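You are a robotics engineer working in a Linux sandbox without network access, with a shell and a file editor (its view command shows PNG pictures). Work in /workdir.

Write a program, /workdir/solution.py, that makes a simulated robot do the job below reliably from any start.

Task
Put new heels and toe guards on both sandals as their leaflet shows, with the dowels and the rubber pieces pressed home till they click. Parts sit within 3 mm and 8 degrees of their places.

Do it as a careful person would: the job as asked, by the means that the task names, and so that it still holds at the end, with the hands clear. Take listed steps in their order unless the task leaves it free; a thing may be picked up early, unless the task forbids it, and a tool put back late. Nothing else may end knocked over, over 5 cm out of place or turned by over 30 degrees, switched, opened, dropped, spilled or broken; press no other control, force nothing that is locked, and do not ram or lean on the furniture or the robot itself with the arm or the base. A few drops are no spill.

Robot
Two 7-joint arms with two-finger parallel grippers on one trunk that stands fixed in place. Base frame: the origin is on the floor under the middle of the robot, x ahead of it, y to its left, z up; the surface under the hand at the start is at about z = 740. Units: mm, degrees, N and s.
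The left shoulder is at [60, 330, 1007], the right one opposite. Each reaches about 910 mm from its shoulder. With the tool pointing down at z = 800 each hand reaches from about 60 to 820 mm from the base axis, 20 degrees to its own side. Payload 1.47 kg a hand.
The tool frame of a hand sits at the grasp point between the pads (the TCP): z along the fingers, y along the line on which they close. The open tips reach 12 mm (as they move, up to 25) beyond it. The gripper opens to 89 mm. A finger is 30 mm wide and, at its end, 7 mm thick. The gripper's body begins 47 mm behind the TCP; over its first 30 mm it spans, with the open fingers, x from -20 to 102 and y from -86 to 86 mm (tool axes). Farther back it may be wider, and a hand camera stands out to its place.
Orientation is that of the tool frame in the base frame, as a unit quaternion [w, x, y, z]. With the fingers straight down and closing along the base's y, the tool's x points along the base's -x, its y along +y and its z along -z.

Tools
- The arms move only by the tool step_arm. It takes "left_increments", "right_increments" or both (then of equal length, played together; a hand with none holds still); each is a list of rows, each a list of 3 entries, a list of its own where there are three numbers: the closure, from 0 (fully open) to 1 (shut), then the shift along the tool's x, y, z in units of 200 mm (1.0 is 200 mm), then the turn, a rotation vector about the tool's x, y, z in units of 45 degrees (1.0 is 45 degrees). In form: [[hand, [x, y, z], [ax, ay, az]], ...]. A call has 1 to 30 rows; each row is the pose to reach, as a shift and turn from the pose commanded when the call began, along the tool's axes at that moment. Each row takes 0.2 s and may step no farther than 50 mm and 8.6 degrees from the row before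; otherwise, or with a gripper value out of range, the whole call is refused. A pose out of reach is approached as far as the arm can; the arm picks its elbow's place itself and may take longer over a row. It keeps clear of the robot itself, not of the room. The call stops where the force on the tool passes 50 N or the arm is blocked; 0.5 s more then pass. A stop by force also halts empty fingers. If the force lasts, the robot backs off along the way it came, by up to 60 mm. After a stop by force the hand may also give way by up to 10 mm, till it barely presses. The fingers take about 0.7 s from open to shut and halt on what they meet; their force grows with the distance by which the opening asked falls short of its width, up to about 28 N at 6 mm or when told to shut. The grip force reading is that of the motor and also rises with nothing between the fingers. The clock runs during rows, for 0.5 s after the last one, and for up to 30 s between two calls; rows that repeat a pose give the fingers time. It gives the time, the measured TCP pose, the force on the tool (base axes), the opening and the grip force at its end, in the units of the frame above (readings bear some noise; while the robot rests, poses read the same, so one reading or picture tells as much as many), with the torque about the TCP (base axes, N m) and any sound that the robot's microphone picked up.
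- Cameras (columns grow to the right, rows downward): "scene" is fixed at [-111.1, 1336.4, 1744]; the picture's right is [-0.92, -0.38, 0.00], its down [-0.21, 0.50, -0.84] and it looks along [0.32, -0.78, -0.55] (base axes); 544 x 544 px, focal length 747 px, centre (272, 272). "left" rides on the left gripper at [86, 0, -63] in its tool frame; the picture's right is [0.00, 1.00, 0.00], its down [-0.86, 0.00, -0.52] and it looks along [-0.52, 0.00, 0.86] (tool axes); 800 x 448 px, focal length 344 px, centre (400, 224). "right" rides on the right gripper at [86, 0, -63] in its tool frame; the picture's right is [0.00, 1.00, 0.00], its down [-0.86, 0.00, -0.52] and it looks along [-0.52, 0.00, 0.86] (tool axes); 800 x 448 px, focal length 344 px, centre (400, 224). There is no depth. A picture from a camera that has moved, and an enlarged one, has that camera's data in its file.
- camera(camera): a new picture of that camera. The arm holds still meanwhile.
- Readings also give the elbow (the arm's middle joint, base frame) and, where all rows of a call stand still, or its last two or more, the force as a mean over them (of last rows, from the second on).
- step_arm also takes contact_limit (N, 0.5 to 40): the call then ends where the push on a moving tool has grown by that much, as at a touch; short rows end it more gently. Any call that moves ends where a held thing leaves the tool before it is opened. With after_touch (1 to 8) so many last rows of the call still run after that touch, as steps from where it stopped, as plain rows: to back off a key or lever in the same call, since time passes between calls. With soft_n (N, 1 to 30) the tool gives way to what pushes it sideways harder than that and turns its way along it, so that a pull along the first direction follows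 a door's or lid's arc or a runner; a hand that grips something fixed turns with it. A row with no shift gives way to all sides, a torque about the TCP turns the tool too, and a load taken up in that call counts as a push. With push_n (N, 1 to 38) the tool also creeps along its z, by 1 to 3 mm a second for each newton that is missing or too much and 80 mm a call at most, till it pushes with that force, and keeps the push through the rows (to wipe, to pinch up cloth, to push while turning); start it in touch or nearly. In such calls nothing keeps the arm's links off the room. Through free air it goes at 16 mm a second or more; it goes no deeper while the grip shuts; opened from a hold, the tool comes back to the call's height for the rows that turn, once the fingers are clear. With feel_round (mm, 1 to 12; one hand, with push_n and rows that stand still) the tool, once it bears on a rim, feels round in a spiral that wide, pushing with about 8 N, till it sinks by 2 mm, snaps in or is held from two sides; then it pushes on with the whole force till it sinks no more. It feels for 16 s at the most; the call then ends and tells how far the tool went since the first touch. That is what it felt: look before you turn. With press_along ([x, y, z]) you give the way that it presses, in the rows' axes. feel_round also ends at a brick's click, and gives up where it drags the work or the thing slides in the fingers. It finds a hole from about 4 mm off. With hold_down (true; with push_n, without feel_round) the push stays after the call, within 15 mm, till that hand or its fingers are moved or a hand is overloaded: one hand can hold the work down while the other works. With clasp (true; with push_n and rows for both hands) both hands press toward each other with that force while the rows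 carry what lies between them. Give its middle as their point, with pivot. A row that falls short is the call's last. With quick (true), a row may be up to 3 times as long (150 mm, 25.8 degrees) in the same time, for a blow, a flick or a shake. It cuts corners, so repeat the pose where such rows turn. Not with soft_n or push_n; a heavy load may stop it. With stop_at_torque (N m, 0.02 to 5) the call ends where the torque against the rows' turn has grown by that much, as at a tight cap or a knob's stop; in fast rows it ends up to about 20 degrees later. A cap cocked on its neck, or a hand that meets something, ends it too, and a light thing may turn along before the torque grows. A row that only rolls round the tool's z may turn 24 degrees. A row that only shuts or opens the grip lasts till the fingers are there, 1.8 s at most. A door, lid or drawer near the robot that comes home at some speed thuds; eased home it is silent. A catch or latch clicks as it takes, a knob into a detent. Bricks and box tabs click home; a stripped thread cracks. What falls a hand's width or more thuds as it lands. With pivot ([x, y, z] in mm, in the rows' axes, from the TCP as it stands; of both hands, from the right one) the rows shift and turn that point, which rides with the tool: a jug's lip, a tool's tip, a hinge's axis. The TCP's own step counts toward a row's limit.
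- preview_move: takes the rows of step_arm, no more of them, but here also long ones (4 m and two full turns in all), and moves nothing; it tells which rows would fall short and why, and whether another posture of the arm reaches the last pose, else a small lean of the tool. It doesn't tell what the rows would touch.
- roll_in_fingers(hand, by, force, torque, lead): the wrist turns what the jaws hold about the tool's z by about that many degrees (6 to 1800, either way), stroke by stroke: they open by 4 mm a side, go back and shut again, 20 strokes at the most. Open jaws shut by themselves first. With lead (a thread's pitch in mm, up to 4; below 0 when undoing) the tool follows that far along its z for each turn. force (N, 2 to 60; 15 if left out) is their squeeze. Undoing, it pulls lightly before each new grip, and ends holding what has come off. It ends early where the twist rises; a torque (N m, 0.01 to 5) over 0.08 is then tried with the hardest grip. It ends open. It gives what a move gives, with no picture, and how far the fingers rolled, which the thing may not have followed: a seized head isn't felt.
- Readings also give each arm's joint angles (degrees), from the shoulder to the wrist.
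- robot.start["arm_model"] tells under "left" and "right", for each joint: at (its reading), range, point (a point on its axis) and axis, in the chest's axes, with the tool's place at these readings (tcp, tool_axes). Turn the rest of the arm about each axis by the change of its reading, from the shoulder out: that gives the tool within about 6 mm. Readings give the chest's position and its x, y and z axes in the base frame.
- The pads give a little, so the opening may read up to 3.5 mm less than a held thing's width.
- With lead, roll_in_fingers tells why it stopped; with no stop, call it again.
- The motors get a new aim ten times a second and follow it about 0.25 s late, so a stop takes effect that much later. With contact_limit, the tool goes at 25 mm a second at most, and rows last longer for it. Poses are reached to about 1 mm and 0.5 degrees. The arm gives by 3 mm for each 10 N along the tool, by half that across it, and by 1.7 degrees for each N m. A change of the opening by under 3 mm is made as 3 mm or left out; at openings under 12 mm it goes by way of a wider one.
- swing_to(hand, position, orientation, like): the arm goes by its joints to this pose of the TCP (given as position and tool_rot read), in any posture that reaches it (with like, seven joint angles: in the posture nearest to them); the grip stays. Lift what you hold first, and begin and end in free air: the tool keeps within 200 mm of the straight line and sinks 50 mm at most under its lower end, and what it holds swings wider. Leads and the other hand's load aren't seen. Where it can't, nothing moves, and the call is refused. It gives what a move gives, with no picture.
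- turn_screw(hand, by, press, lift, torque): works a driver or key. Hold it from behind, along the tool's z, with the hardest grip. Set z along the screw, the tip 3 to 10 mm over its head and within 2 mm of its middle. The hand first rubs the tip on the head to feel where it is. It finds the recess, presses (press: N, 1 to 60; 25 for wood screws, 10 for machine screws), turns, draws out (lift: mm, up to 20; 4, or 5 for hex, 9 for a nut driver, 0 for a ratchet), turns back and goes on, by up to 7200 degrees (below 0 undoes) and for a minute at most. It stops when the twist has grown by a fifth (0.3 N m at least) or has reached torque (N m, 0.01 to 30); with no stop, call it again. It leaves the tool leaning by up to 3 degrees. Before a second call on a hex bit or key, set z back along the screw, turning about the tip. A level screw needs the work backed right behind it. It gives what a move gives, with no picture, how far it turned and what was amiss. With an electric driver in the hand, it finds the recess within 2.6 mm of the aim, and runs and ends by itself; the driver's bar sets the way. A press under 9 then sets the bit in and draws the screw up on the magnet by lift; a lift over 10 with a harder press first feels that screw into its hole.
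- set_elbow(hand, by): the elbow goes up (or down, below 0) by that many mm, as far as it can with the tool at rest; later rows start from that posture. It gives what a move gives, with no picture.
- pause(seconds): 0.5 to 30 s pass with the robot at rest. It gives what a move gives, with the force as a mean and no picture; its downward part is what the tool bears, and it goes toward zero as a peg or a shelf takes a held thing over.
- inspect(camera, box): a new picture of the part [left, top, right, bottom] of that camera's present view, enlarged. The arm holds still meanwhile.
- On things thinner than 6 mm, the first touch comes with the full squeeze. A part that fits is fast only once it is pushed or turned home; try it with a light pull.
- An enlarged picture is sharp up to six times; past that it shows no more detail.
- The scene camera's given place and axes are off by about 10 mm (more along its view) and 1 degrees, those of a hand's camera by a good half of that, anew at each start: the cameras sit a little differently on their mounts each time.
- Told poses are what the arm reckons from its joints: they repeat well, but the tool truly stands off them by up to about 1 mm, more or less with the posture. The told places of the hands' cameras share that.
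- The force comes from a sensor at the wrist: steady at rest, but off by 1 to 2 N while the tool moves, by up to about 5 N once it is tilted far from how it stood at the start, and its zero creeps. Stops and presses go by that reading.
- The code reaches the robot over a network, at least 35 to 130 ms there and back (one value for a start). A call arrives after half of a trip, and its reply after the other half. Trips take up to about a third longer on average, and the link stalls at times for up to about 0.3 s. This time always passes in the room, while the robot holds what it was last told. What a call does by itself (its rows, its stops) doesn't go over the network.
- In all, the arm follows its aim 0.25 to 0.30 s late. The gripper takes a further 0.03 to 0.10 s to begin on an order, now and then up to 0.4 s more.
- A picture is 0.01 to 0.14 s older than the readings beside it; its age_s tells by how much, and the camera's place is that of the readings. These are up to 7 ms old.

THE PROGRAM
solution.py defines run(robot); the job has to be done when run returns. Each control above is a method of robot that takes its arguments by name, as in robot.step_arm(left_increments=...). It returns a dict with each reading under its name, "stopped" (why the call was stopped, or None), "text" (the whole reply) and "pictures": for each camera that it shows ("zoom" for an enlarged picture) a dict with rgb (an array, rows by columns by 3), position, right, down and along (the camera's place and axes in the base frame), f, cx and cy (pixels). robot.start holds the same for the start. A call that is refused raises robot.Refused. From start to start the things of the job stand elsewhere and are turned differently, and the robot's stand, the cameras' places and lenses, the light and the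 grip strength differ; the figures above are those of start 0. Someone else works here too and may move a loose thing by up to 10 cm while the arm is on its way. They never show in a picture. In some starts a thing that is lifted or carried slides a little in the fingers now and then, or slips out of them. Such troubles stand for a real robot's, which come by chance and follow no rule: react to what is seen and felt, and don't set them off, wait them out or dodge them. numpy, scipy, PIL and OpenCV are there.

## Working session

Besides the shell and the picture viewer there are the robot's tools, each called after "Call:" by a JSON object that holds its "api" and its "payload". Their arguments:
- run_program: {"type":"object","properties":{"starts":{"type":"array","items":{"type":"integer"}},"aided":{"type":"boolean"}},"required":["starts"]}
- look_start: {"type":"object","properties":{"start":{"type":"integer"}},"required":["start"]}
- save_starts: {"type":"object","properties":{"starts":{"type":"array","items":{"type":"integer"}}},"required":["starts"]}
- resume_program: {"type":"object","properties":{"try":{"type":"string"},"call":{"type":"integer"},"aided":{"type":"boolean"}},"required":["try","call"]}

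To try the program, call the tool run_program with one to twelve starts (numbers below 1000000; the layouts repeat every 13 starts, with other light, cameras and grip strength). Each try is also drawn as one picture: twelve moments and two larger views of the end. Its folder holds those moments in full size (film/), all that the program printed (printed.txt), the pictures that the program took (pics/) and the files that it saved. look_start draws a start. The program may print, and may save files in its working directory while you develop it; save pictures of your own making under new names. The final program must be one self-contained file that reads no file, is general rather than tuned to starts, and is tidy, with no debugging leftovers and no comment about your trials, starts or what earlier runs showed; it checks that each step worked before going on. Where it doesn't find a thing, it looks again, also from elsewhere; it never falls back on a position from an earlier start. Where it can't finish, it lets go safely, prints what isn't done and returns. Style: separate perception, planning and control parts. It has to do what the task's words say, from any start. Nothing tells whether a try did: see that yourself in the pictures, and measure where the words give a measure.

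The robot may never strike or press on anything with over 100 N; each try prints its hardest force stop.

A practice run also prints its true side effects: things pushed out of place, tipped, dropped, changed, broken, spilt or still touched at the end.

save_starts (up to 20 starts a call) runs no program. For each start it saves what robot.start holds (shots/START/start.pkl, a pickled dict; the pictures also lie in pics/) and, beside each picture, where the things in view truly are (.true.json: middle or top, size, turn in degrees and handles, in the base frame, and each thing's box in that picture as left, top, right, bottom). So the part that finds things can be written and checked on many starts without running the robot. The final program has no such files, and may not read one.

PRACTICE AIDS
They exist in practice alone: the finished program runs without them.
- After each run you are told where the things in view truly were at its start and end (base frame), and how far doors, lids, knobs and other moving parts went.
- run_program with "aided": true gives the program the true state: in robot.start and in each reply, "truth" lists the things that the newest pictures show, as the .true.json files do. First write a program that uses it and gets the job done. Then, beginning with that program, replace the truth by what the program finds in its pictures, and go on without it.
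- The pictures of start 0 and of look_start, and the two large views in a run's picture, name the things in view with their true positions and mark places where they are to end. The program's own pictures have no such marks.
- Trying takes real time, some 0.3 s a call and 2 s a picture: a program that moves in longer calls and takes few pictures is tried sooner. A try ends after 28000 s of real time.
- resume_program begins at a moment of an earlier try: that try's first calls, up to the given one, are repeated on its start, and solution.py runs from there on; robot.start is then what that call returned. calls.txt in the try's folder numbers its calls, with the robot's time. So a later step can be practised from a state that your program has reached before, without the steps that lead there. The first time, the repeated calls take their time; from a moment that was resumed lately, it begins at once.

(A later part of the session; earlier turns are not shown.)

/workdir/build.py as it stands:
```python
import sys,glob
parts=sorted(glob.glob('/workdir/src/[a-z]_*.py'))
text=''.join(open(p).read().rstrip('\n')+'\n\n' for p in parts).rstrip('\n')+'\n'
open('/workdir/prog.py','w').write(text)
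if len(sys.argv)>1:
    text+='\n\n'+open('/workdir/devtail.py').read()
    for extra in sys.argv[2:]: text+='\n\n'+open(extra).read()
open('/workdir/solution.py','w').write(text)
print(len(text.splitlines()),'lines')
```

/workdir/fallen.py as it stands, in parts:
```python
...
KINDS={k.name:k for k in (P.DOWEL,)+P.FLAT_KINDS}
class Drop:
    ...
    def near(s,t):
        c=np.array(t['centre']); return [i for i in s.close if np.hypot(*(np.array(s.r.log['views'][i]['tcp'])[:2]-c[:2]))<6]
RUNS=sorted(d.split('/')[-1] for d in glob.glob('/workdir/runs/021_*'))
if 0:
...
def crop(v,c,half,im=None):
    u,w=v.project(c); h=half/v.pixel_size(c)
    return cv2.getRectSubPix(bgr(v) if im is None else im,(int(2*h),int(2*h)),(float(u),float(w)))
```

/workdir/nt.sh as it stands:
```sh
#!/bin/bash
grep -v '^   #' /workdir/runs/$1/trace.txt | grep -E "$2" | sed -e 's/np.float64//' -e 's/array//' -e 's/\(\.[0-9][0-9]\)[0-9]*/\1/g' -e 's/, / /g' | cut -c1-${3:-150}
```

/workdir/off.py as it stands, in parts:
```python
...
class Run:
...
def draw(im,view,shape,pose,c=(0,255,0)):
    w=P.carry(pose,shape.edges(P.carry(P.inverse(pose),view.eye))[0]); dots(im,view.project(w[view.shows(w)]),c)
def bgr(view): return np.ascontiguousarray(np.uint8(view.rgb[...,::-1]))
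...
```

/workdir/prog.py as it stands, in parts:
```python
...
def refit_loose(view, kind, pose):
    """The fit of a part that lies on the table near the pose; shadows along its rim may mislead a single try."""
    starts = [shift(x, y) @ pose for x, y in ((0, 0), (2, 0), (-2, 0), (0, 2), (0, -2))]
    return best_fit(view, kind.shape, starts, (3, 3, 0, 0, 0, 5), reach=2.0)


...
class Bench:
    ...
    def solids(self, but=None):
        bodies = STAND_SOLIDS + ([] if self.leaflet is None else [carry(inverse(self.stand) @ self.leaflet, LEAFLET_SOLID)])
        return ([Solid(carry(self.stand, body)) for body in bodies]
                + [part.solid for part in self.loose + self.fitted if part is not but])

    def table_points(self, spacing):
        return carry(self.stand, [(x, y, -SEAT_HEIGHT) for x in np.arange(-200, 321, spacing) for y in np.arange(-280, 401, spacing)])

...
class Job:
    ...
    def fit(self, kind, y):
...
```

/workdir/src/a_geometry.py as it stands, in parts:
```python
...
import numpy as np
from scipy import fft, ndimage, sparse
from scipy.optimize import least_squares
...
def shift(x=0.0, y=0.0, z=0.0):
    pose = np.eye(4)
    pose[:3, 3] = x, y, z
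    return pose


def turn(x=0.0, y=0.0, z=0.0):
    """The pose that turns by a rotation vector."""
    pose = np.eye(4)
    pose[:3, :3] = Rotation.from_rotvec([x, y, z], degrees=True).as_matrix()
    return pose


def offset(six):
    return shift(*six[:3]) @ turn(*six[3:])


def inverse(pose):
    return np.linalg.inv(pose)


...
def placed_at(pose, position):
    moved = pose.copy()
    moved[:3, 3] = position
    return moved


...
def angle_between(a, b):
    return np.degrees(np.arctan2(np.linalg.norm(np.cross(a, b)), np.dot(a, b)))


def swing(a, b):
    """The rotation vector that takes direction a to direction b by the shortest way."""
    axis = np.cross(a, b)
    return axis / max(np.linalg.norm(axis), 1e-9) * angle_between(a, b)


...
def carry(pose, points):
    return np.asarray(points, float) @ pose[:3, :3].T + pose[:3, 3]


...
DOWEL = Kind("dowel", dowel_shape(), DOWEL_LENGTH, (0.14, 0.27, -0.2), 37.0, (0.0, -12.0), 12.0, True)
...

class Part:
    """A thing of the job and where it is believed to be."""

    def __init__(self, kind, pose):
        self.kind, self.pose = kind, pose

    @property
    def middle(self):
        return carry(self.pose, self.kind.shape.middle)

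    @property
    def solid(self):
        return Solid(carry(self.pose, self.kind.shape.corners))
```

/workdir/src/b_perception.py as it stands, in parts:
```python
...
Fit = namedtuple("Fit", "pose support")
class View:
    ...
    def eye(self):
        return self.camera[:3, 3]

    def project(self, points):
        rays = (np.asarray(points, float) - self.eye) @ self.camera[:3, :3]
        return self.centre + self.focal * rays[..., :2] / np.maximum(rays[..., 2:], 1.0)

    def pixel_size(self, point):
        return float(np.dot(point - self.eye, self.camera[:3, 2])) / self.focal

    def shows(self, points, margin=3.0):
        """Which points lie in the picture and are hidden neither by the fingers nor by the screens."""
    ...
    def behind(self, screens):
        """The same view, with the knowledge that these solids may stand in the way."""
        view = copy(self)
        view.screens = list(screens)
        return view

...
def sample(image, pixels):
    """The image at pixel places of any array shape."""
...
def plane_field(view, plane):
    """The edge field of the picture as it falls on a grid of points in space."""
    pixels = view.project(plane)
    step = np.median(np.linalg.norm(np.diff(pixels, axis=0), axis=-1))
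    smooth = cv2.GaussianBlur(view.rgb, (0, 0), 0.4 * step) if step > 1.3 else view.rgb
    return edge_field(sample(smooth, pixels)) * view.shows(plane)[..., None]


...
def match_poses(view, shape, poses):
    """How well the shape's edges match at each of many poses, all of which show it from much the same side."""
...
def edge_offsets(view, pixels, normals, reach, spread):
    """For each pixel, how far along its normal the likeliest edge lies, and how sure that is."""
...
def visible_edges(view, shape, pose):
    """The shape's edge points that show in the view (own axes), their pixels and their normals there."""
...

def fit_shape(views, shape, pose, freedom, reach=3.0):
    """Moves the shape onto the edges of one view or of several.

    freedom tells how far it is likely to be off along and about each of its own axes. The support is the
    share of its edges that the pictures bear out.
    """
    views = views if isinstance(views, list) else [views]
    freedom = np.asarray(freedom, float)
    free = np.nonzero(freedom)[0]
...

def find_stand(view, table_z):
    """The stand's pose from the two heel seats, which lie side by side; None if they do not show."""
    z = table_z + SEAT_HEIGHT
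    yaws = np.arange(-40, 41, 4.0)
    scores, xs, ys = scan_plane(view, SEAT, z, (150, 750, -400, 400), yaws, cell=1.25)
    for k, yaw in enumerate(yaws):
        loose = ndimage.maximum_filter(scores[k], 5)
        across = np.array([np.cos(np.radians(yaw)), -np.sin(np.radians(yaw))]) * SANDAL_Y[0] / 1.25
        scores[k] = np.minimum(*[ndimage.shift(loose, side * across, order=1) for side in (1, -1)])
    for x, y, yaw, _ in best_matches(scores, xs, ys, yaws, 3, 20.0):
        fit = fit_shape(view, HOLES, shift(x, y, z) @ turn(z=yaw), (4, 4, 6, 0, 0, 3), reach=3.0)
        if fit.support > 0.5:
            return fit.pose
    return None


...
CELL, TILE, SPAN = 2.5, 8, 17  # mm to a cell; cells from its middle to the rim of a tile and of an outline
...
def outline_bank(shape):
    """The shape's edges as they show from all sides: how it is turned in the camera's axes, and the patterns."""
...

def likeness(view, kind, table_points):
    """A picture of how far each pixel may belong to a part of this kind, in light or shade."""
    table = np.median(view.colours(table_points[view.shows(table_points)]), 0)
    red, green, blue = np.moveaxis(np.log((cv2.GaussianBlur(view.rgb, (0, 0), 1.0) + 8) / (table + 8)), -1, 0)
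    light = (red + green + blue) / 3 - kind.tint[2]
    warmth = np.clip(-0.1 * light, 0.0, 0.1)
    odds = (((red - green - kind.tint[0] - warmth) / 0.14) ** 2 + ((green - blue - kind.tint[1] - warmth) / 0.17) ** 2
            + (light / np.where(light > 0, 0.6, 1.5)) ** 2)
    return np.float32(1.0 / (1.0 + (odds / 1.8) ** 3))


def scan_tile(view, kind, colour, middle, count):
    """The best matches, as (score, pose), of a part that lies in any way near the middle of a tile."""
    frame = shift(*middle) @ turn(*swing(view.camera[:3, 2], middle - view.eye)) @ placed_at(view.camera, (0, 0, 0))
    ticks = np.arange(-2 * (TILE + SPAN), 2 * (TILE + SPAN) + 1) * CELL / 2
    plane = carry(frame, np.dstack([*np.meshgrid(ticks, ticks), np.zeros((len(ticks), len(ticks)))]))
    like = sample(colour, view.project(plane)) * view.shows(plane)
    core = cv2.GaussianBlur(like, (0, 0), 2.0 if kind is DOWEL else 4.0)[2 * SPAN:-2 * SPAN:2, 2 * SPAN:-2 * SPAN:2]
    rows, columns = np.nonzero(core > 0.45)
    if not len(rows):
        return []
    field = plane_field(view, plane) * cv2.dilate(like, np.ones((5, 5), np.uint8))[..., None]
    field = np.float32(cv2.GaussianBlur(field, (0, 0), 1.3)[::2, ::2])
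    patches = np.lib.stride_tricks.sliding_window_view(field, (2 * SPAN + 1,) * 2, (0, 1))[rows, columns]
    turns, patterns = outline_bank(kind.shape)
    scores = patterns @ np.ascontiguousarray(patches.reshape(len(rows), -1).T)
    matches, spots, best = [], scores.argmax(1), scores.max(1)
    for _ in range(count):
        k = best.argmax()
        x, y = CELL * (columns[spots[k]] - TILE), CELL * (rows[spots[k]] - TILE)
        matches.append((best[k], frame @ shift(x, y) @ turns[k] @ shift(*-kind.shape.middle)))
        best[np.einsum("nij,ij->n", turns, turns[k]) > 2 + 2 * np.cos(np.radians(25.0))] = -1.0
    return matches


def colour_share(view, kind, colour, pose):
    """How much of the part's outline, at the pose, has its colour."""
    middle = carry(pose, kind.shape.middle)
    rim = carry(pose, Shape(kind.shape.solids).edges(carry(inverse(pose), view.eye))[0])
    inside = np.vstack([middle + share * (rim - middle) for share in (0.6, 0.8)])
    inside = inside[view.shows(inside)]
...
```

View /tmp/o.png

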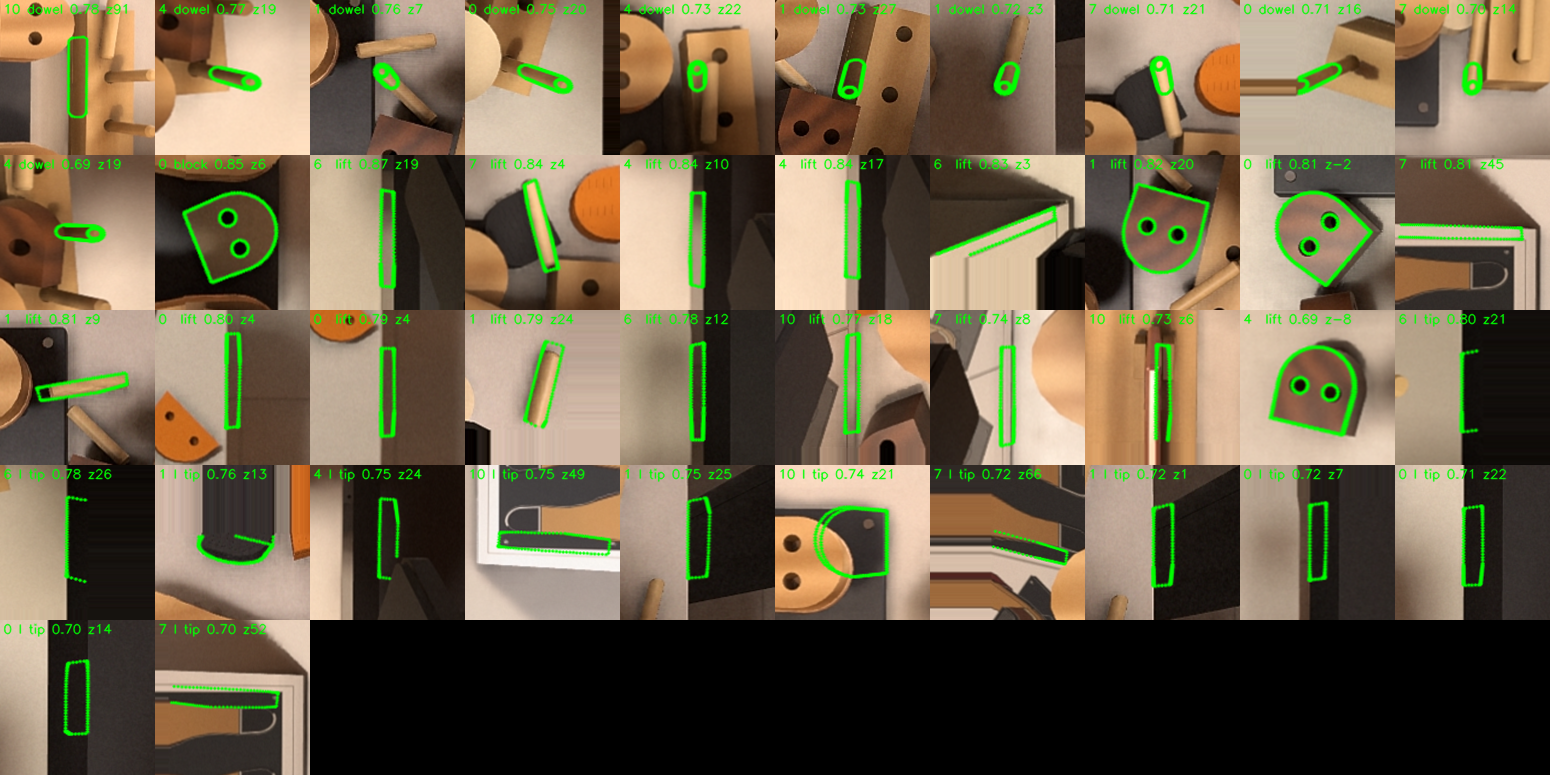

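```bash
cd /workdir; python3 - <<'EOF'
p='src/b_perception.py'; s=open(p).read()
s=s[:s.index("def likeness(")]+'''def likeness(view, kind, table_points):
    """A picture of how far each pixel may belong to a part of this kind, in light or shade."""
    shown = table_points[view.shows(table_points)]
    table = np.median(view.colours(shown) if len(shown) > 20 else view.rgb.reshape(-1, 3), 0)
    red, green, blue = np.moveaxis(np.log((cv2.GaussianBlur(view.rgb, (0, 0), 1.0) + 8) / (table + 8)), -1, 0)
    light = (red + green + blue) / 3 - kind.tint[2]
    warmth = np.clip(-0.1 * light, 0.0, 0.1)
    odds = (((red - green - kind.tint[0] - warmth) / 0.14) ** 2 + ((green - blue - kind.tint[1] - warmth) / 0.17) ** 2
            + (light / np.where(light > 0, 0.6, 1.5)) ** 2)
    return np.float32(1.0 / (1.0 + (odds / 1.8) ** 3))


def repose(kind, ups):
    """How likely a part comes to rest with these of its directions up: the lower its middle, the likelier."""
    corners = kind.shape.corners - kind.shape.middle
    return 1.0 - 0.007 * (-(ups @ corners.T).min(-1) - corners.max(0).min())


def scan_tile(view, kind, colour, middle, count):
    """The best matches, as (score, pose), of a part that lies in any way near the middle of a tile."""
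    frame = shift(*middle) @ turn(*swing(view.camera[:3, 2], middle - view.eye)) @ placed_at(view.camera, (0, 0, 0))
    ticks = np.arange(-2 * (TILE + SPAN), 2 * (TILE + SPAN) + 1) * CELL / 2
    plane = carry(frame, np.dstack([*np.meshgrid(ticks, ticks), np.zeros((len(ticks), len(ticks)))]))
    view = view.behind([])
    like = sample(colour, view.project(plane)) * view.shows(plane)
    core = cv2.GaussianBlur(like, (0, 0), 2.0 if kind is DOWEL else 4.0)[2 * SPAN:-2 * SPAN:2, 2 * SPAN:-2 * SPAN:2]
    rows, columns = np.nonzero(core > 0.45)
    if not len(rows):
        return []
    field = plane_field(view, plane) * cv2.dilate(like, np.ones((5, 5), np.uint8))[..., None]
    field = np.float32(cv2.GaussianBlur(field, (0, 0), 1.3)[::2, ::2])
    patches = np.lib.stride_tricks.sliding_window_view(field, (2 * SPAN + 1,) * 2, (0, 1))[rows, columns]
    turns, patterns = outline_bank(kind.shape)
    scores = patterns @ np.ascontiguousarray(patches.reshape(len(rows), -1).T)
    spots, best = scores.argmax(1), scores.max(1) * repose(kind, (frame @ turns)[:, 2, :3])
    matches = []
    for _ in range(count):
        k = best.argmax()
        x, y = CELL * (columns[spots[k]] - TILE), CELL * (rows[spots[k]] - TILE)
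        matches.append((best[k], frame @ shift(x, y) @ turns[k] @ shift(*-kind.shape.middle)))
        best[np.einsum("nij,ij->n", turns, turns[k]) > 2 + 2 * np.cos(np.radians(25.0))] = -1.0
    return matches


def credit(view, kind, colour, pose):
    """How well the picture bears a part out: by its edges, also those that run the rarest way, and by its colour."""
    points, pixels, normals, share = visible_edges(view, kind.shape, pose)
    if share < 0.3:
        return 0.0
    sureness = edge_offsets(view, pixels, normals, 2.0, 1.0)[1]
    weakest = linalg.eigvalsh(normals.T @ (sureness[:, None] * normals), normals.T @ normals + 0.5 * np.eye(2))[0]
    inside = carry(pose, np.vstack([kind.shape.middle + part * (points - kind.shape.middle) for part in (0.7, 0.85)]))
    hue = sample(colour, view.project(inside)).mean()
    return float(np.sqrt(max(sureness.mean() * weakest * hue, 0.0))) * min(1.0, share / 0.7)


def fit_freely(views, kind, pose, leeway, reach):
    """The pose of a part that may be off in every way."""
    return fit_shape(views, kind.shape, pose, (leeway, leeway, leeway, 10, 10, 0 if kind is DOWEL else 10), reach).pose


def spot_fallen(view, kind, tiles, table_points):
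    """Fits of what may be a part of this kind on the tiles, however it lies; the best first."""
    colour = likeness(view, kind, table_points)
    tiles = tiles[view.shows(tiles + (0, 0, 12.0), -20.0)]
    matches = sorted((match for tile in tiles for match in scan_tile(view, kind, colour, tile, 2)), key=lambda match: -match[0])
    poses = [fit_freely(view, kind, pose, 5.0, 3.0) for _, pose in matches[:50]]
    return sorted((Fit(pose, credit(view, kind, colour, pose) * repose(kind, pose[2, :3])) for pose in poses),
                  key=lambda fit: -fit.support)


def fit_fallen(views, kind, middle, table_points):
    """The fit of a part that lies in any way near the middle, from close views from two sides."""
    colours = [likeness(view, kind, table_points) for view in views]
    fits = [Fit(shift(*middle), 0.0)]
    for view, colour in zip(views, colours):
        ray = (middle - view.eye) / np.linalg.norm(middle - view.eye)
        for _, pose in scan_tile(view, kind, colour, middle, 8):
            pose = fit_freely(view, kind, pose, 3.0, 3.0)
            poses = [shift(*depth * ray) @ pose for depth in np.arange(-30.0, 30.1, 2.0)]
            pose = poses[int(np.argmax(sum(match_poses(other, kind.shape, poses) for other in views if other is not view)))]
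            pose = fit_freely(views, kind, fit_freely(views, kind, pose, 4.0, 3.5), 2.0, 1.5)
            support = np.mean([credit(other, kind, hues, pose) for other, hues in zip(views, colours)])
            fits.append(Fit(pose, support))
    return max(fits, key=lambda fit: fit.support)
'''
open(p,'w').write(s)
p='src/a_geometry.py'; s=open(p).read()
s=s.replace("from scipy import fft, ndimage, sparse","from scipy import fft, linalg, ndimage, sparse")
open(p,'w').write(s)
EOF
python3 build.py; cat > t24.py <<'EOF'
from fallen import *
from prog import *
import time
rng=np.random.default_rng(0); out=[]
for n in [r for r in RUNS if len(sys.argv)<2 or r[9:] in sys.argv[1:]]:
    d=Drop(n); b=d.bench; sol=b.solids(); tp=b.table_points(15.0)
    for t in d.parts:
        kind=KINDS[t['name']]; ids=d.near(t); c=np.array(t['centre'])
        if len(ids)<2 or (kind is DOWEL and c[2]==773): continue
        vs=[d.r.view(i).behind(sol) for i in ids[:2]]; t0=time.time()
        f=fit_fallen(vs,kind,c+rng.uniform(-1,1,3)*(5,5,10),tp)
        m=carry(f.pose,kind.shape.middle); tilt=angle_between(f.pose[:3,2],(0,0,1))
        if kind is DOWEL and abs(180-tilt-t['tilt'])<abs(tilt-t['tilt']): tilt=180-tilt
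        bad=np.linalg.norm(m-c)>2.5 or abs(tilt-t['tilt'])>4
        if bad or f.support<0.6: print(n[9:],kind.name[-5:],'t%d z%d'%(t['tilt'],t['foot_top_z'][0]-740),'sup %.2f'%f.support,'err',m-c,'tilt %.0f'%tilt,'%.1fs'%(time.time()-t0),flush=True)
        out.append((n,kind.name,f.support,m,ids[:2],f.pose,bad,c))
print('good',sorted(round(o[2],2) for o in out if not o[6]))
pickle.dump(out,open('/tmp/close%s.pkl'%(sys.argv[1] if len(sys.argv)>1 else ''),'wb'))
EOF
export OMP_NUM_THREADS=1 OPENBLAS_NUM_THREADS=1; (python3 t24.py 0 1 4 > /tmp/a.txt 2>&1 &  python3 t24.py 6 7 10 > /tmp/b.txt 2>&1; wait); cat /tmp/a.txt /tmp/b.txt | sed 's/np.float64//g'
```

```text
1647 lines
0 dowel t90 z-2 sup 0.69 err [-0.71 -0.33  4.45] tilt 83 1.6s
0 guard t180 z0 sup 0.86 err [0.17 0.7  0.61] tilt 2 2.0s
1  lift t0 z0 sup 0.92 err [ 16.56 -23.22   7.38] tilt 180 2.8s
1 guard t180 z0 sup 0.92 err [-0.34  0.58  0.23] tilt 2 1.9s
1 dowel t90 z-2 sup 0.61 err [ 3.64 -2.06  2.33] tilt 113 1.6s
4 block t56 z0 sup 0.37 err [ 1.4  -1.34 -5.29] tilt 73 2.2s
4 guard t0 z0 sup 0.44 err [8.79 7.86 9.15] tilt 92 1.8s
good [(0.63), (0.67), (0.68), (0.7), (0.72), (0.74), (0.76), (0.77), (0.79), (0.81), (0.83), (0.84), (0.85), (0.85), (0.89), (0.9), (0.9), (0.9), (0.91), (0.92), (0.94), (0.94), (0.95), (0.96)]
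10 dowel t0 z75 sup 0.46 err [ -5.76 -28.73   9.01] tilt 15 1.8s
10 guard t180 z0 sup 0.92 err [ 0.01 -0.77 -0.99] tilt 2 2.1s
6 dowel t4 z73 sup 0.56 err [0.83 0.55 7.47] tilt 8 1.6s
6 l tip t90 z0 sup 0.60 err [0.89 0.04 1.69] tilt 70 1.8s
6 dowel t12 z72 sup 0.84 err [-15.95 -22.28   1.44] tilt 0 1.6s
7 block t0 z0 sup 0.59 err [-0.21  0.14 -0.04] tilt 1 1.1s
7 l tip t14 z0 sup 0.44 err [-2.11 -1.66  0.07] tilt 26 1.8s
7 dowel t37 z69 sup 0.39 err [  2.35  -9.36 -18.34] tilt 27 1.7s
good [(0.59), (0.62), (0.72), (0.72), (0.76), (0.78), (0.79), (0.81), (0.81), (0.82), (0.84), (0.86), (0.87), (0.87), (0.88), (0.88), (0.89), (0.89), (0.89), (0.9), (0.91), (0.92), (0.92)]
```

```bash
cd /workdir; cat > t25.py <<'EOF'
from fallen import *
from prog import *
out=pickle.load(open('/tmp/close0.pkl','rb'))+pickle.load(open('/tmp/close6.pkl','rb'))
ims=[];labs=[];D={}
for n,name,s,m,ids,pose,bad,c in out:
    if not bad: continue
    d=D.get(n) or Drop(n); D[n]=d
    for i in ids:
        v=d.r.view(i); im=bgr(v); draw(im,v,KINDS[name].shape,pose); ims.append(crop(v,c,48,im)); labs.append('%s %s %.2f'%(n[9:],name[-5:],s))
tiles(ims,labs,8,195)
EOF
python3 t25.py
```

```text
(no output)
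```

View /tmp/o.png

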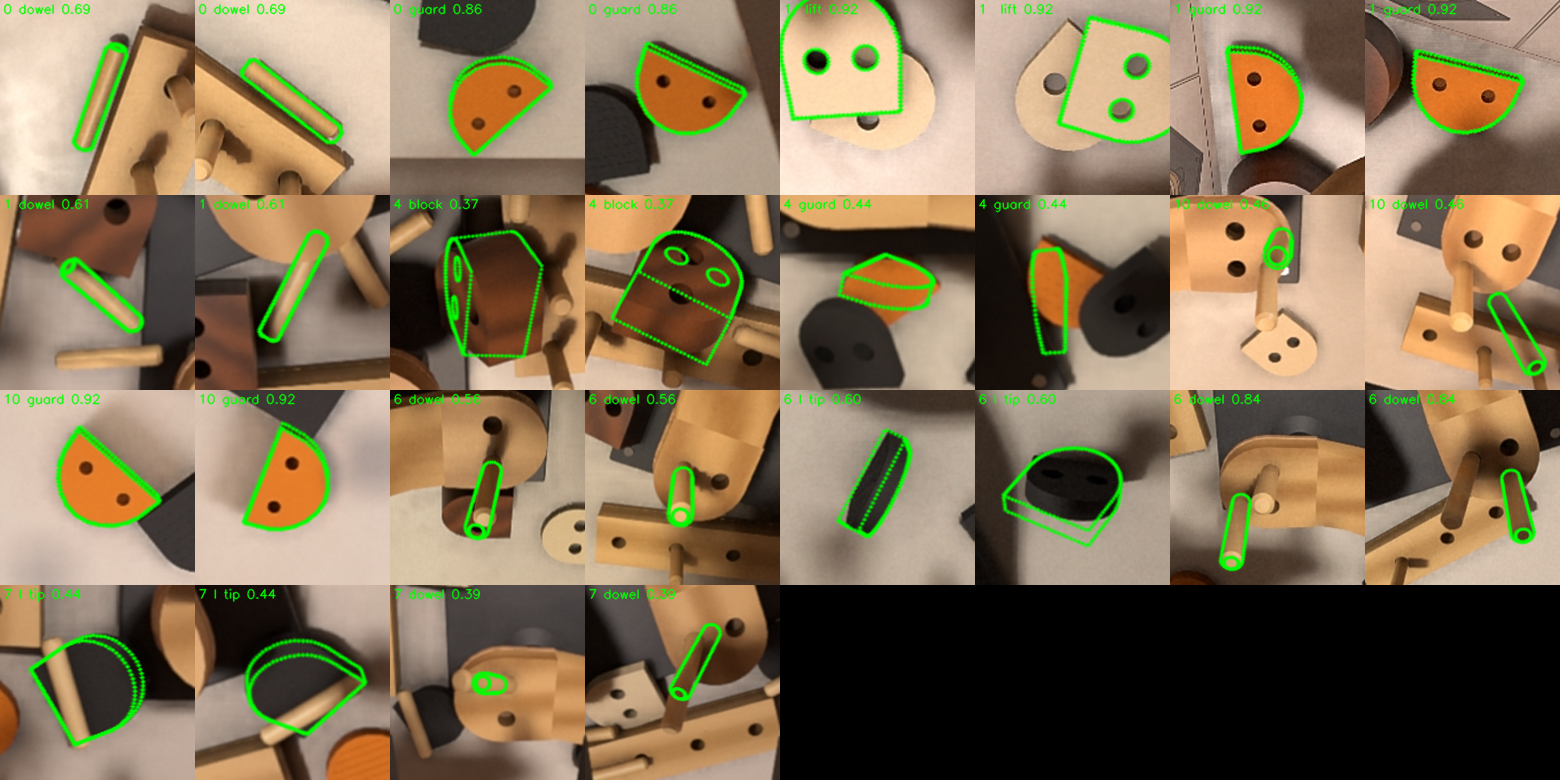

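```bash
cd /workdir; python3 - <<'EOF'
p='src/b_perception.py'; s=open(p).read()
old=s[s.index("def fit_shape("):s.index("def find_stand(")]
new='''def fit_shape(views, shape, pose, freedom, reach=3.0, axes=None):
    """Moves the shape onto the edges of one view or of several.

    freedom tells how far it is likely to be off along and about each of the axes, which are its own if none
    are given. The support is the share of its edges that the pictures bear out.
    """
    def moved(by):
        return axes @ offset(by) @ within

    views = views if isinstance(views, list) else [views]
    axes = pose if axes is None else axes
    within = inverse(axes) @ pose
    freedom = np.asarray(freedom, float)
    free = np.nonzero(freedom)[0]
    change = np.zeros(6)
    for progress in (0.0, 0.2, 0.4, 0.6, 0.8, 1.0, 1.0, 1.0):
        normal, pull, supports = np.diag(freedom[free] ** -2.0), -change[free] / freedom[free] ** 2, []
        for view in views:
            size = view.pixel_size(carry(pose, shape.middle))
            points, pixels, normals, share = visible_edges(view, shape, moved(change))
            if size <= 0 or share < 0.3:
                continue
            finest = max(0.25 / size, 0.8)
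            spread = finest ** progress * max(reach / size, finest) ** (1 - progress)
            places, sureness = edge_offsets(view, pixels, normals, 2 * spread, spread)
            supports.append(sureness.mean() * min(1.0, share / 0.6))
            nudged = [view.project(carry(moved(change + 0.01 * np.eye(6)[k]), points)) for k in free]
            slopes = np.stack([((other - pixels) * normals).sum(1) / 0.01 for other in nudged], 1)
            weights = sureness / (1.5 * spread) ** 2
            normal += slopes.T @ (weights[:, None] * slopes)
            pull += slopes.T @ (weights * places)
        if not supports:
            return Fit(pose, 0.0)
        change[free] += np.linalg.solve(normal, pull)
    return Fit(moved(change), float(np.mean(supports)))


'''
s=s.replace(old,new)
s=s[:s.index("def fit_freely(")]+'''def edge_count(view, kind, pose):
    return len(visible_edges(view, kind.shape, pose)[0])


def fit_freely(views, kind, pose, leeway, tilt=10.0):
    """The fit of a part that may be off in every way."""
    axes = shift(*carry(pose, kind.shape.middle))
    return fit_shape(views, kind.shape, pose, (leeway, leeway, leeway, tilt, tilt, 10), min(leeway, 3.0), axes)


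def fit_level(views, kind, pose):
    """The fit of a part that rests on a level top, on one of its faces or on its side."""
    axis, middle = pose[:3, 2], carry(pose, kind.shape.middle)
    on_side = abs(axis[2]) < 0.7
    rest = axis * ((1, 1, 0) if on_side else (0, 0, 1))
    level = shift(*middle) @ turn(*swing(axis, rest)) @ shift(*-middle) @ pose
    axes = shift(*middle) @ turn(z=np.degrees(np.arctan2(axis[1], axis[0])))
    return fit_shape(views, kind.shape, level, (3, 3, 3, 10 if on_side else 0, 0, 10), 2.5, axes)


def spot_fallen(view, kind, tiles, table_points):
    """Fits of what may be a part of this kind on the tiles, however it lies; the best first."""
    colour = likeness(view, kind, table_points)
    tiles = tiles[view.shows(tiles + (0, 0, 12.0), -20.0)]
    matches = sorted((match for tile in tiles for match in scan_tile(view, kind, colour, tile, 2)), key=lambda match: -match[0])
    poses = [fit_freely(view, kind, pose, 5.0).pose for _, pose in matches[:60]]
    return sorted((Fit(pose, credit(view, kind, colour, pose) * repose(kind, pose[2, :3])) for pose in poses),
                  key=lambda fit: -fit.support)


def fit_fallen(views, kind, middle, table_points):
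    """The fit of a part that lies in any way near the middle, from close views from two sides."""
    def judged(pose, favour=1.0):
        support = np.mean([credit(view, kind, colour, pose) for view, colour in zip(views, colours)])
        return favour * support * sum(edge_count(view, kind, pose) for view in views) ** 0.4, Fit(pose, support)

    colours = [likeness(view, kind, table_points) for view in views]
    found = [(0.0, Fit(shift(*middle), 0.0))]
    for view, colour in zip(views, colours):
        ray = (middle - view.eye) / np.linalg.norm(middle - view.eye)
        for _, pose in scan_tile(view, kind, colour, middle, 10):
            pose = fit_freely(view, kind, pose, 3.0).pose
            poses = [shift(*depth * ray) @ pose for depth in np.arange(-30.0, 30.1, 2.0)]
            pose = poses[int(np.argmax(sum(match_poses(other, kind.shape, poses) for other in views if other is not view)))]
            found.append(judged(fit_freely(views, kind, pose, 4.0).pose))
    for _, fit in sorted(found, key=lambda item: -item[0])[:5]:
        for pose in (fit.pose, turned_over(kind, fit.pose)):
            found += [judged(fit_freely(views, kind, pose, 2.0).pose), judged(fit_level(views, kind, pose).pose, 1.06)]
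    return max(found, key=lambda item: item[0])[1]
'''
open(p,'w').write(s)
p='src/a_geometry.py'; s=open(p).read()
s=s.replace('''class Part:''','''def turned_over(kind, pose):
    return pose @ shift(z=kind.height) @ turn(x=180)


class Part:''')
open(p,'w').write(s)
EOF
python3 build.py; export OMP_NUM_THREADS=1 OPENBLAS_NUM_THREADS=1; (python3 t24.py 0 1 4 > /tmp/a.txt 2>&1 &  python3 t24.py 6 7 10 > /tmp/b.txt 2>&1; wait); cat /tmp/a.txt /tmp/b.txt | sed 's/np.float64//g'; (python3 t22.py 0 1 4 > /tmp/a.txt 2>&1 &  python3 t22.py 6 7 10 > /tmp/b.txt 2>&1; wait); cat /tmp/a.txt /tmp/b.txt | sed 's/0\.00(t0 z5) //g; s/0\././g'
```

```text
1676 lines
0 dowel t90 z-2 sup 0.70 err [-0.99 -0.97  3.98] tilt 90 1.8s
1  lift t0 z0 sup 0.92 err [ 16.56 -23.22   7.37] tilt 180 2.9s
1 dowel t90 z-2 sup 0.63 err [ 3.65 -2.04  2.44] tilt 113 2.0s
4 block t56 z0 sup 0.37 err [ 1.43 -1.35 -5.61] tilt 73 2.7s
4 guard t0 z0 sup 0.43 err [ 0.12  1.12 -0.03] tilt 0 2.1s
good [(0.43), (0.63), (0.64), (0.67), (0.7), (0.73), (0.74), (0.77), (0.78), (0.79), (0.8), (0.83), (0.83), (0.85), (0.85), (0.85), (0.89), (0.89), (0.89), (0.9), (0.9), (0.91), (0.92), (0.93), (0.94), (0.95), (0.96)]
10 dowel t0 z75 sup 0.47 err [ -5.73 -28.77   8.93] tilt 15 1.8s
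10 l tip t0 z0 sup 0.70 err [ 0.16 -0.67 -2.48] tilt 0 2.2s
6 dowel t4 z73 sup 0.56 err [0.86 0.6  7.39] tilt 8 2.1s
6 l tip t90 z0 sup 0.53 err [-0.02  0.29  1.75] tilt 113 2.4s
6 dowel t12 z72 sup 0.88 err [-15.97 -22.25   1.73] tilt 0 2.0s
7 block t0 z0 sup 0.59 err [-0.21  0.18 -0.09] tilt 0 1.7s
7 l tip t14 z0 sup 0.50 err [ 0.35 -0.46 -1.41] tilt 11 2.4s
7 dowel t37 z69 sup 0.42 err [ 2.25 -3.72 -5.58] tilt 27 2.1s
good [(0.5), (0.59), (0.63), (0.72), (0.76), (0.78), (0.79), (0.81), (0.82), (0.83), (0.84), (0.87), (0.87), (0.88), (0.88), (0.88), (0.88), (0.89), (0.89), (0.9), (0.9), (0.9), (0.91), (0.92)]
0 dowel .52(t0 z5) .82(t90 z-2) .36(t0 z5) .55(t0 z5) | false .72 .60 .56 .56 .52 .52 15s
0  lift .85(t0 z75) .92(t0 z10) | false .82 .57 .57 .56 .54 .53 25s
0 block .73(t9 z0) .58(t95 z-3) | false .83 .49 .48 .47 .46 .46 17s
0 l tip .87(t0 z0) .94(t0 z0) | false .60 .59 .58 .56 .55 .55 14s
0 guard .93(t180 z0) .92(t180 z0) | false .49 7s
1 dowel .92(t90 z-2) .88(t90 z21) .87(t77 z-1) .78(t90 z-2) | false .72 .59 .56 .55 .55 .54 14s
1  lift .00(t0 z0) .89(t180 z8) | false .80 .69 .66 .54 .53 .53 25s
1 block .91(t180 z0) .92(t0 z0) | false .58 .52 .48 .45 .44 .43 16s
1 l tip .98(t0 z0) .91(t0 z0) | false .66 .65 .61 .60 .57 .57 15s
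1 guard .58(t180 z0) .92(t0 z0) | false  6s
4 dowel .50(t0 z5) .94(t90 z8) .58(t90 z20) | false .59 .56 .53 .53 .50 .49 13s
4  lift .84(t0 z0) .84(t0 z0) | false .69 .69 .62 .55 .53 .51 22s
4 block .66(t56 z0) .69(t0 z0) | false .60 .51 .51 .50 .50 .48 14s
4 l tip .83(t157 z0) .77(t0 z0) | false .58 .56 .55 .51 .51 .50 16s
4 guard .89(t0 z0) .48(t0 z0) | false .51 .48 7s
10 dowel .48(t0 z75) .29(t0 z5) .28(t0 z5) .45(t90 z21) | false .69 .68 .63 .61 .56 .54 15s
10  lift .90(t0 z0) .00(t0 z0) | false .55 .55 .53 .51 .50 .48 28s
10 block .20(t95 z-4) .86(t0 z0) | false .56 .56 .51 .45 .42 15s
10 l tip .88(t0 z0) .94(t0 z0) | false .64 .57 .56 .56 .53 .52 17s
10 guard .73(t180 z0) .96(t180 z0) | false .41 8s
6 dowel .45(t4 z73) .49(t0 z5) .39(t12 z72) .55(t0 z75) | false .55 .53 .51 .49 .48 .46 14s
6  lift .90(t0 z0) .00(t0 z0) | false .69 .63 .56 .53 .52 .52 27s
6 block .49(t95 z-4) .80(t18 z0) | false .62 .56 .52 .46 .44 .44 16s
6 l tip .72(t90 z0) .94(t180 z0) | false .64 .61 .59 .59 .58 .54 18s
6 guard .91(t180 z0) .87(t0 z113) | false .47 7s
7 dowel .62(t90 z21) .72(t102 z-2) .00(t37 z69) .82(t86 z11) | false .66 .59 .54 .53 .50 .50 15s
7  lift .85(t18 z0) .81(t180 z0) | false .70 .61 .56 .54 .54 .53 26s
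7 block .89(t0 z0) .00(t0 z0) | false .51 .50 .45 .43 .43 .42 16s
7 l tip .56(t14 z0) .81(t168 z-2) | false .63 .59 .57 .56 .55 .54 16s
7 guard .50(t0 z0) .94(t0 z0) | false .56 7s
```

```bash
cd /workdir; cat > t26.py <<'EOF'
from fallen import *
from prog import *
def both(v,kind,pose):
    a=refit_loose(v,kind,pose); b=refit_loose(v,kind,turned_over(kind,a.pose))
    return b.support*edge_count(v,kind,b.pose)**.4/(a.support*edge_count(v,kind,a.pose)**.4+1e-6),a.support
res={k:[] for k in KINDS}
for n in sorted(x.split('/')[-1] for x in glob.glob('runs/018_*')+glob.glob('runs/021_*')):
    r=Run(n)
    for i,vv in enumerate(r.log['views']):
        if 'take' not in vv['caller']: continue
        fs=[f for f in r.log['fits'] if f['view']==i]
        if len(fs)<5: continue
        f=max(fs,key=lambda f:f['support'])
        if f['support']<.6: continue
        t=min((t for t in vv['truth'] if t['name'] in KINDS),key=lambda t:np.hypot(*(np.array(t['centre'])[:2]-f['pose'][:2,3])))
        if t['tilt']==0: res[t['name']].append(both(r.view(i),KINDS[t['name']],f['pose'])[0])
for k,a in res.items():
    if a: print('upright',k,len(a),np.sort(a)[[0,len(a)//2,-4,-3,-2,-1]])
for n in RUNS:
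    d=Drop(n)
    for t in d.parts:
        if t['tilt']==180 and t['name']!='dowel':
            kind=KINDS[t['name']]; c=np.array(t['centre']); o=[]
            for i in d.near(t):
                v=d.r.view(i); z=t['foot_top_z'][0]-740+d.stands[d.r.log['views'][i]['picture']['name']][2,3]-75
                ps=[shift(c[0],c[1],z)@turn(z=y)@shift(-kind.shape.middle[0]) for y in range(0,360,4)]
                o.append(both(v,kind,ps[int(match_poses(v,kind.shape,ps).argmax())]))
            print('flipped',kind.name,np.round(o,2).tolist())
EOF
python3 t26.py
```

```text
upright heel lift 34 [0.65 0.72 0.75 0.76 0.76 0.81]
upright heel block 32 [0.42 0.51 0.56 0.57 0.57 0.58]
upright heel tip 25 [0.84 0.92 0.96 0.97 0.97 0.99]
upright toe guard 24 [0.91 0.93 0.95 0.96 0.96 0.97]
flipped toe guard [[1.09, 0.9], [1.09, 0.79]]
flipped toe guard [[1.11, 0.8], [1.1, 0.82]]
flipped heel block [[1.99, 0.49], [1.89, 0.48]]
flipped heel lift [[1.4, 0.62], [1.34, 0.72]]
flipped toe guard [[1.08, 0.89], [1.08, 0.89]]
flipped toe guard []
flipped toe guard [[1.08, 0.91], [1.07, 0.89]]
flipped toe guard [[1.09, 0.9], [1.1, 0.75]]
flipped heel tip [[1.1, 0.94], [1.17, 0.84]]
flipped heel lift [[1.44, 0.53], [1.31, 0.73]]
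```

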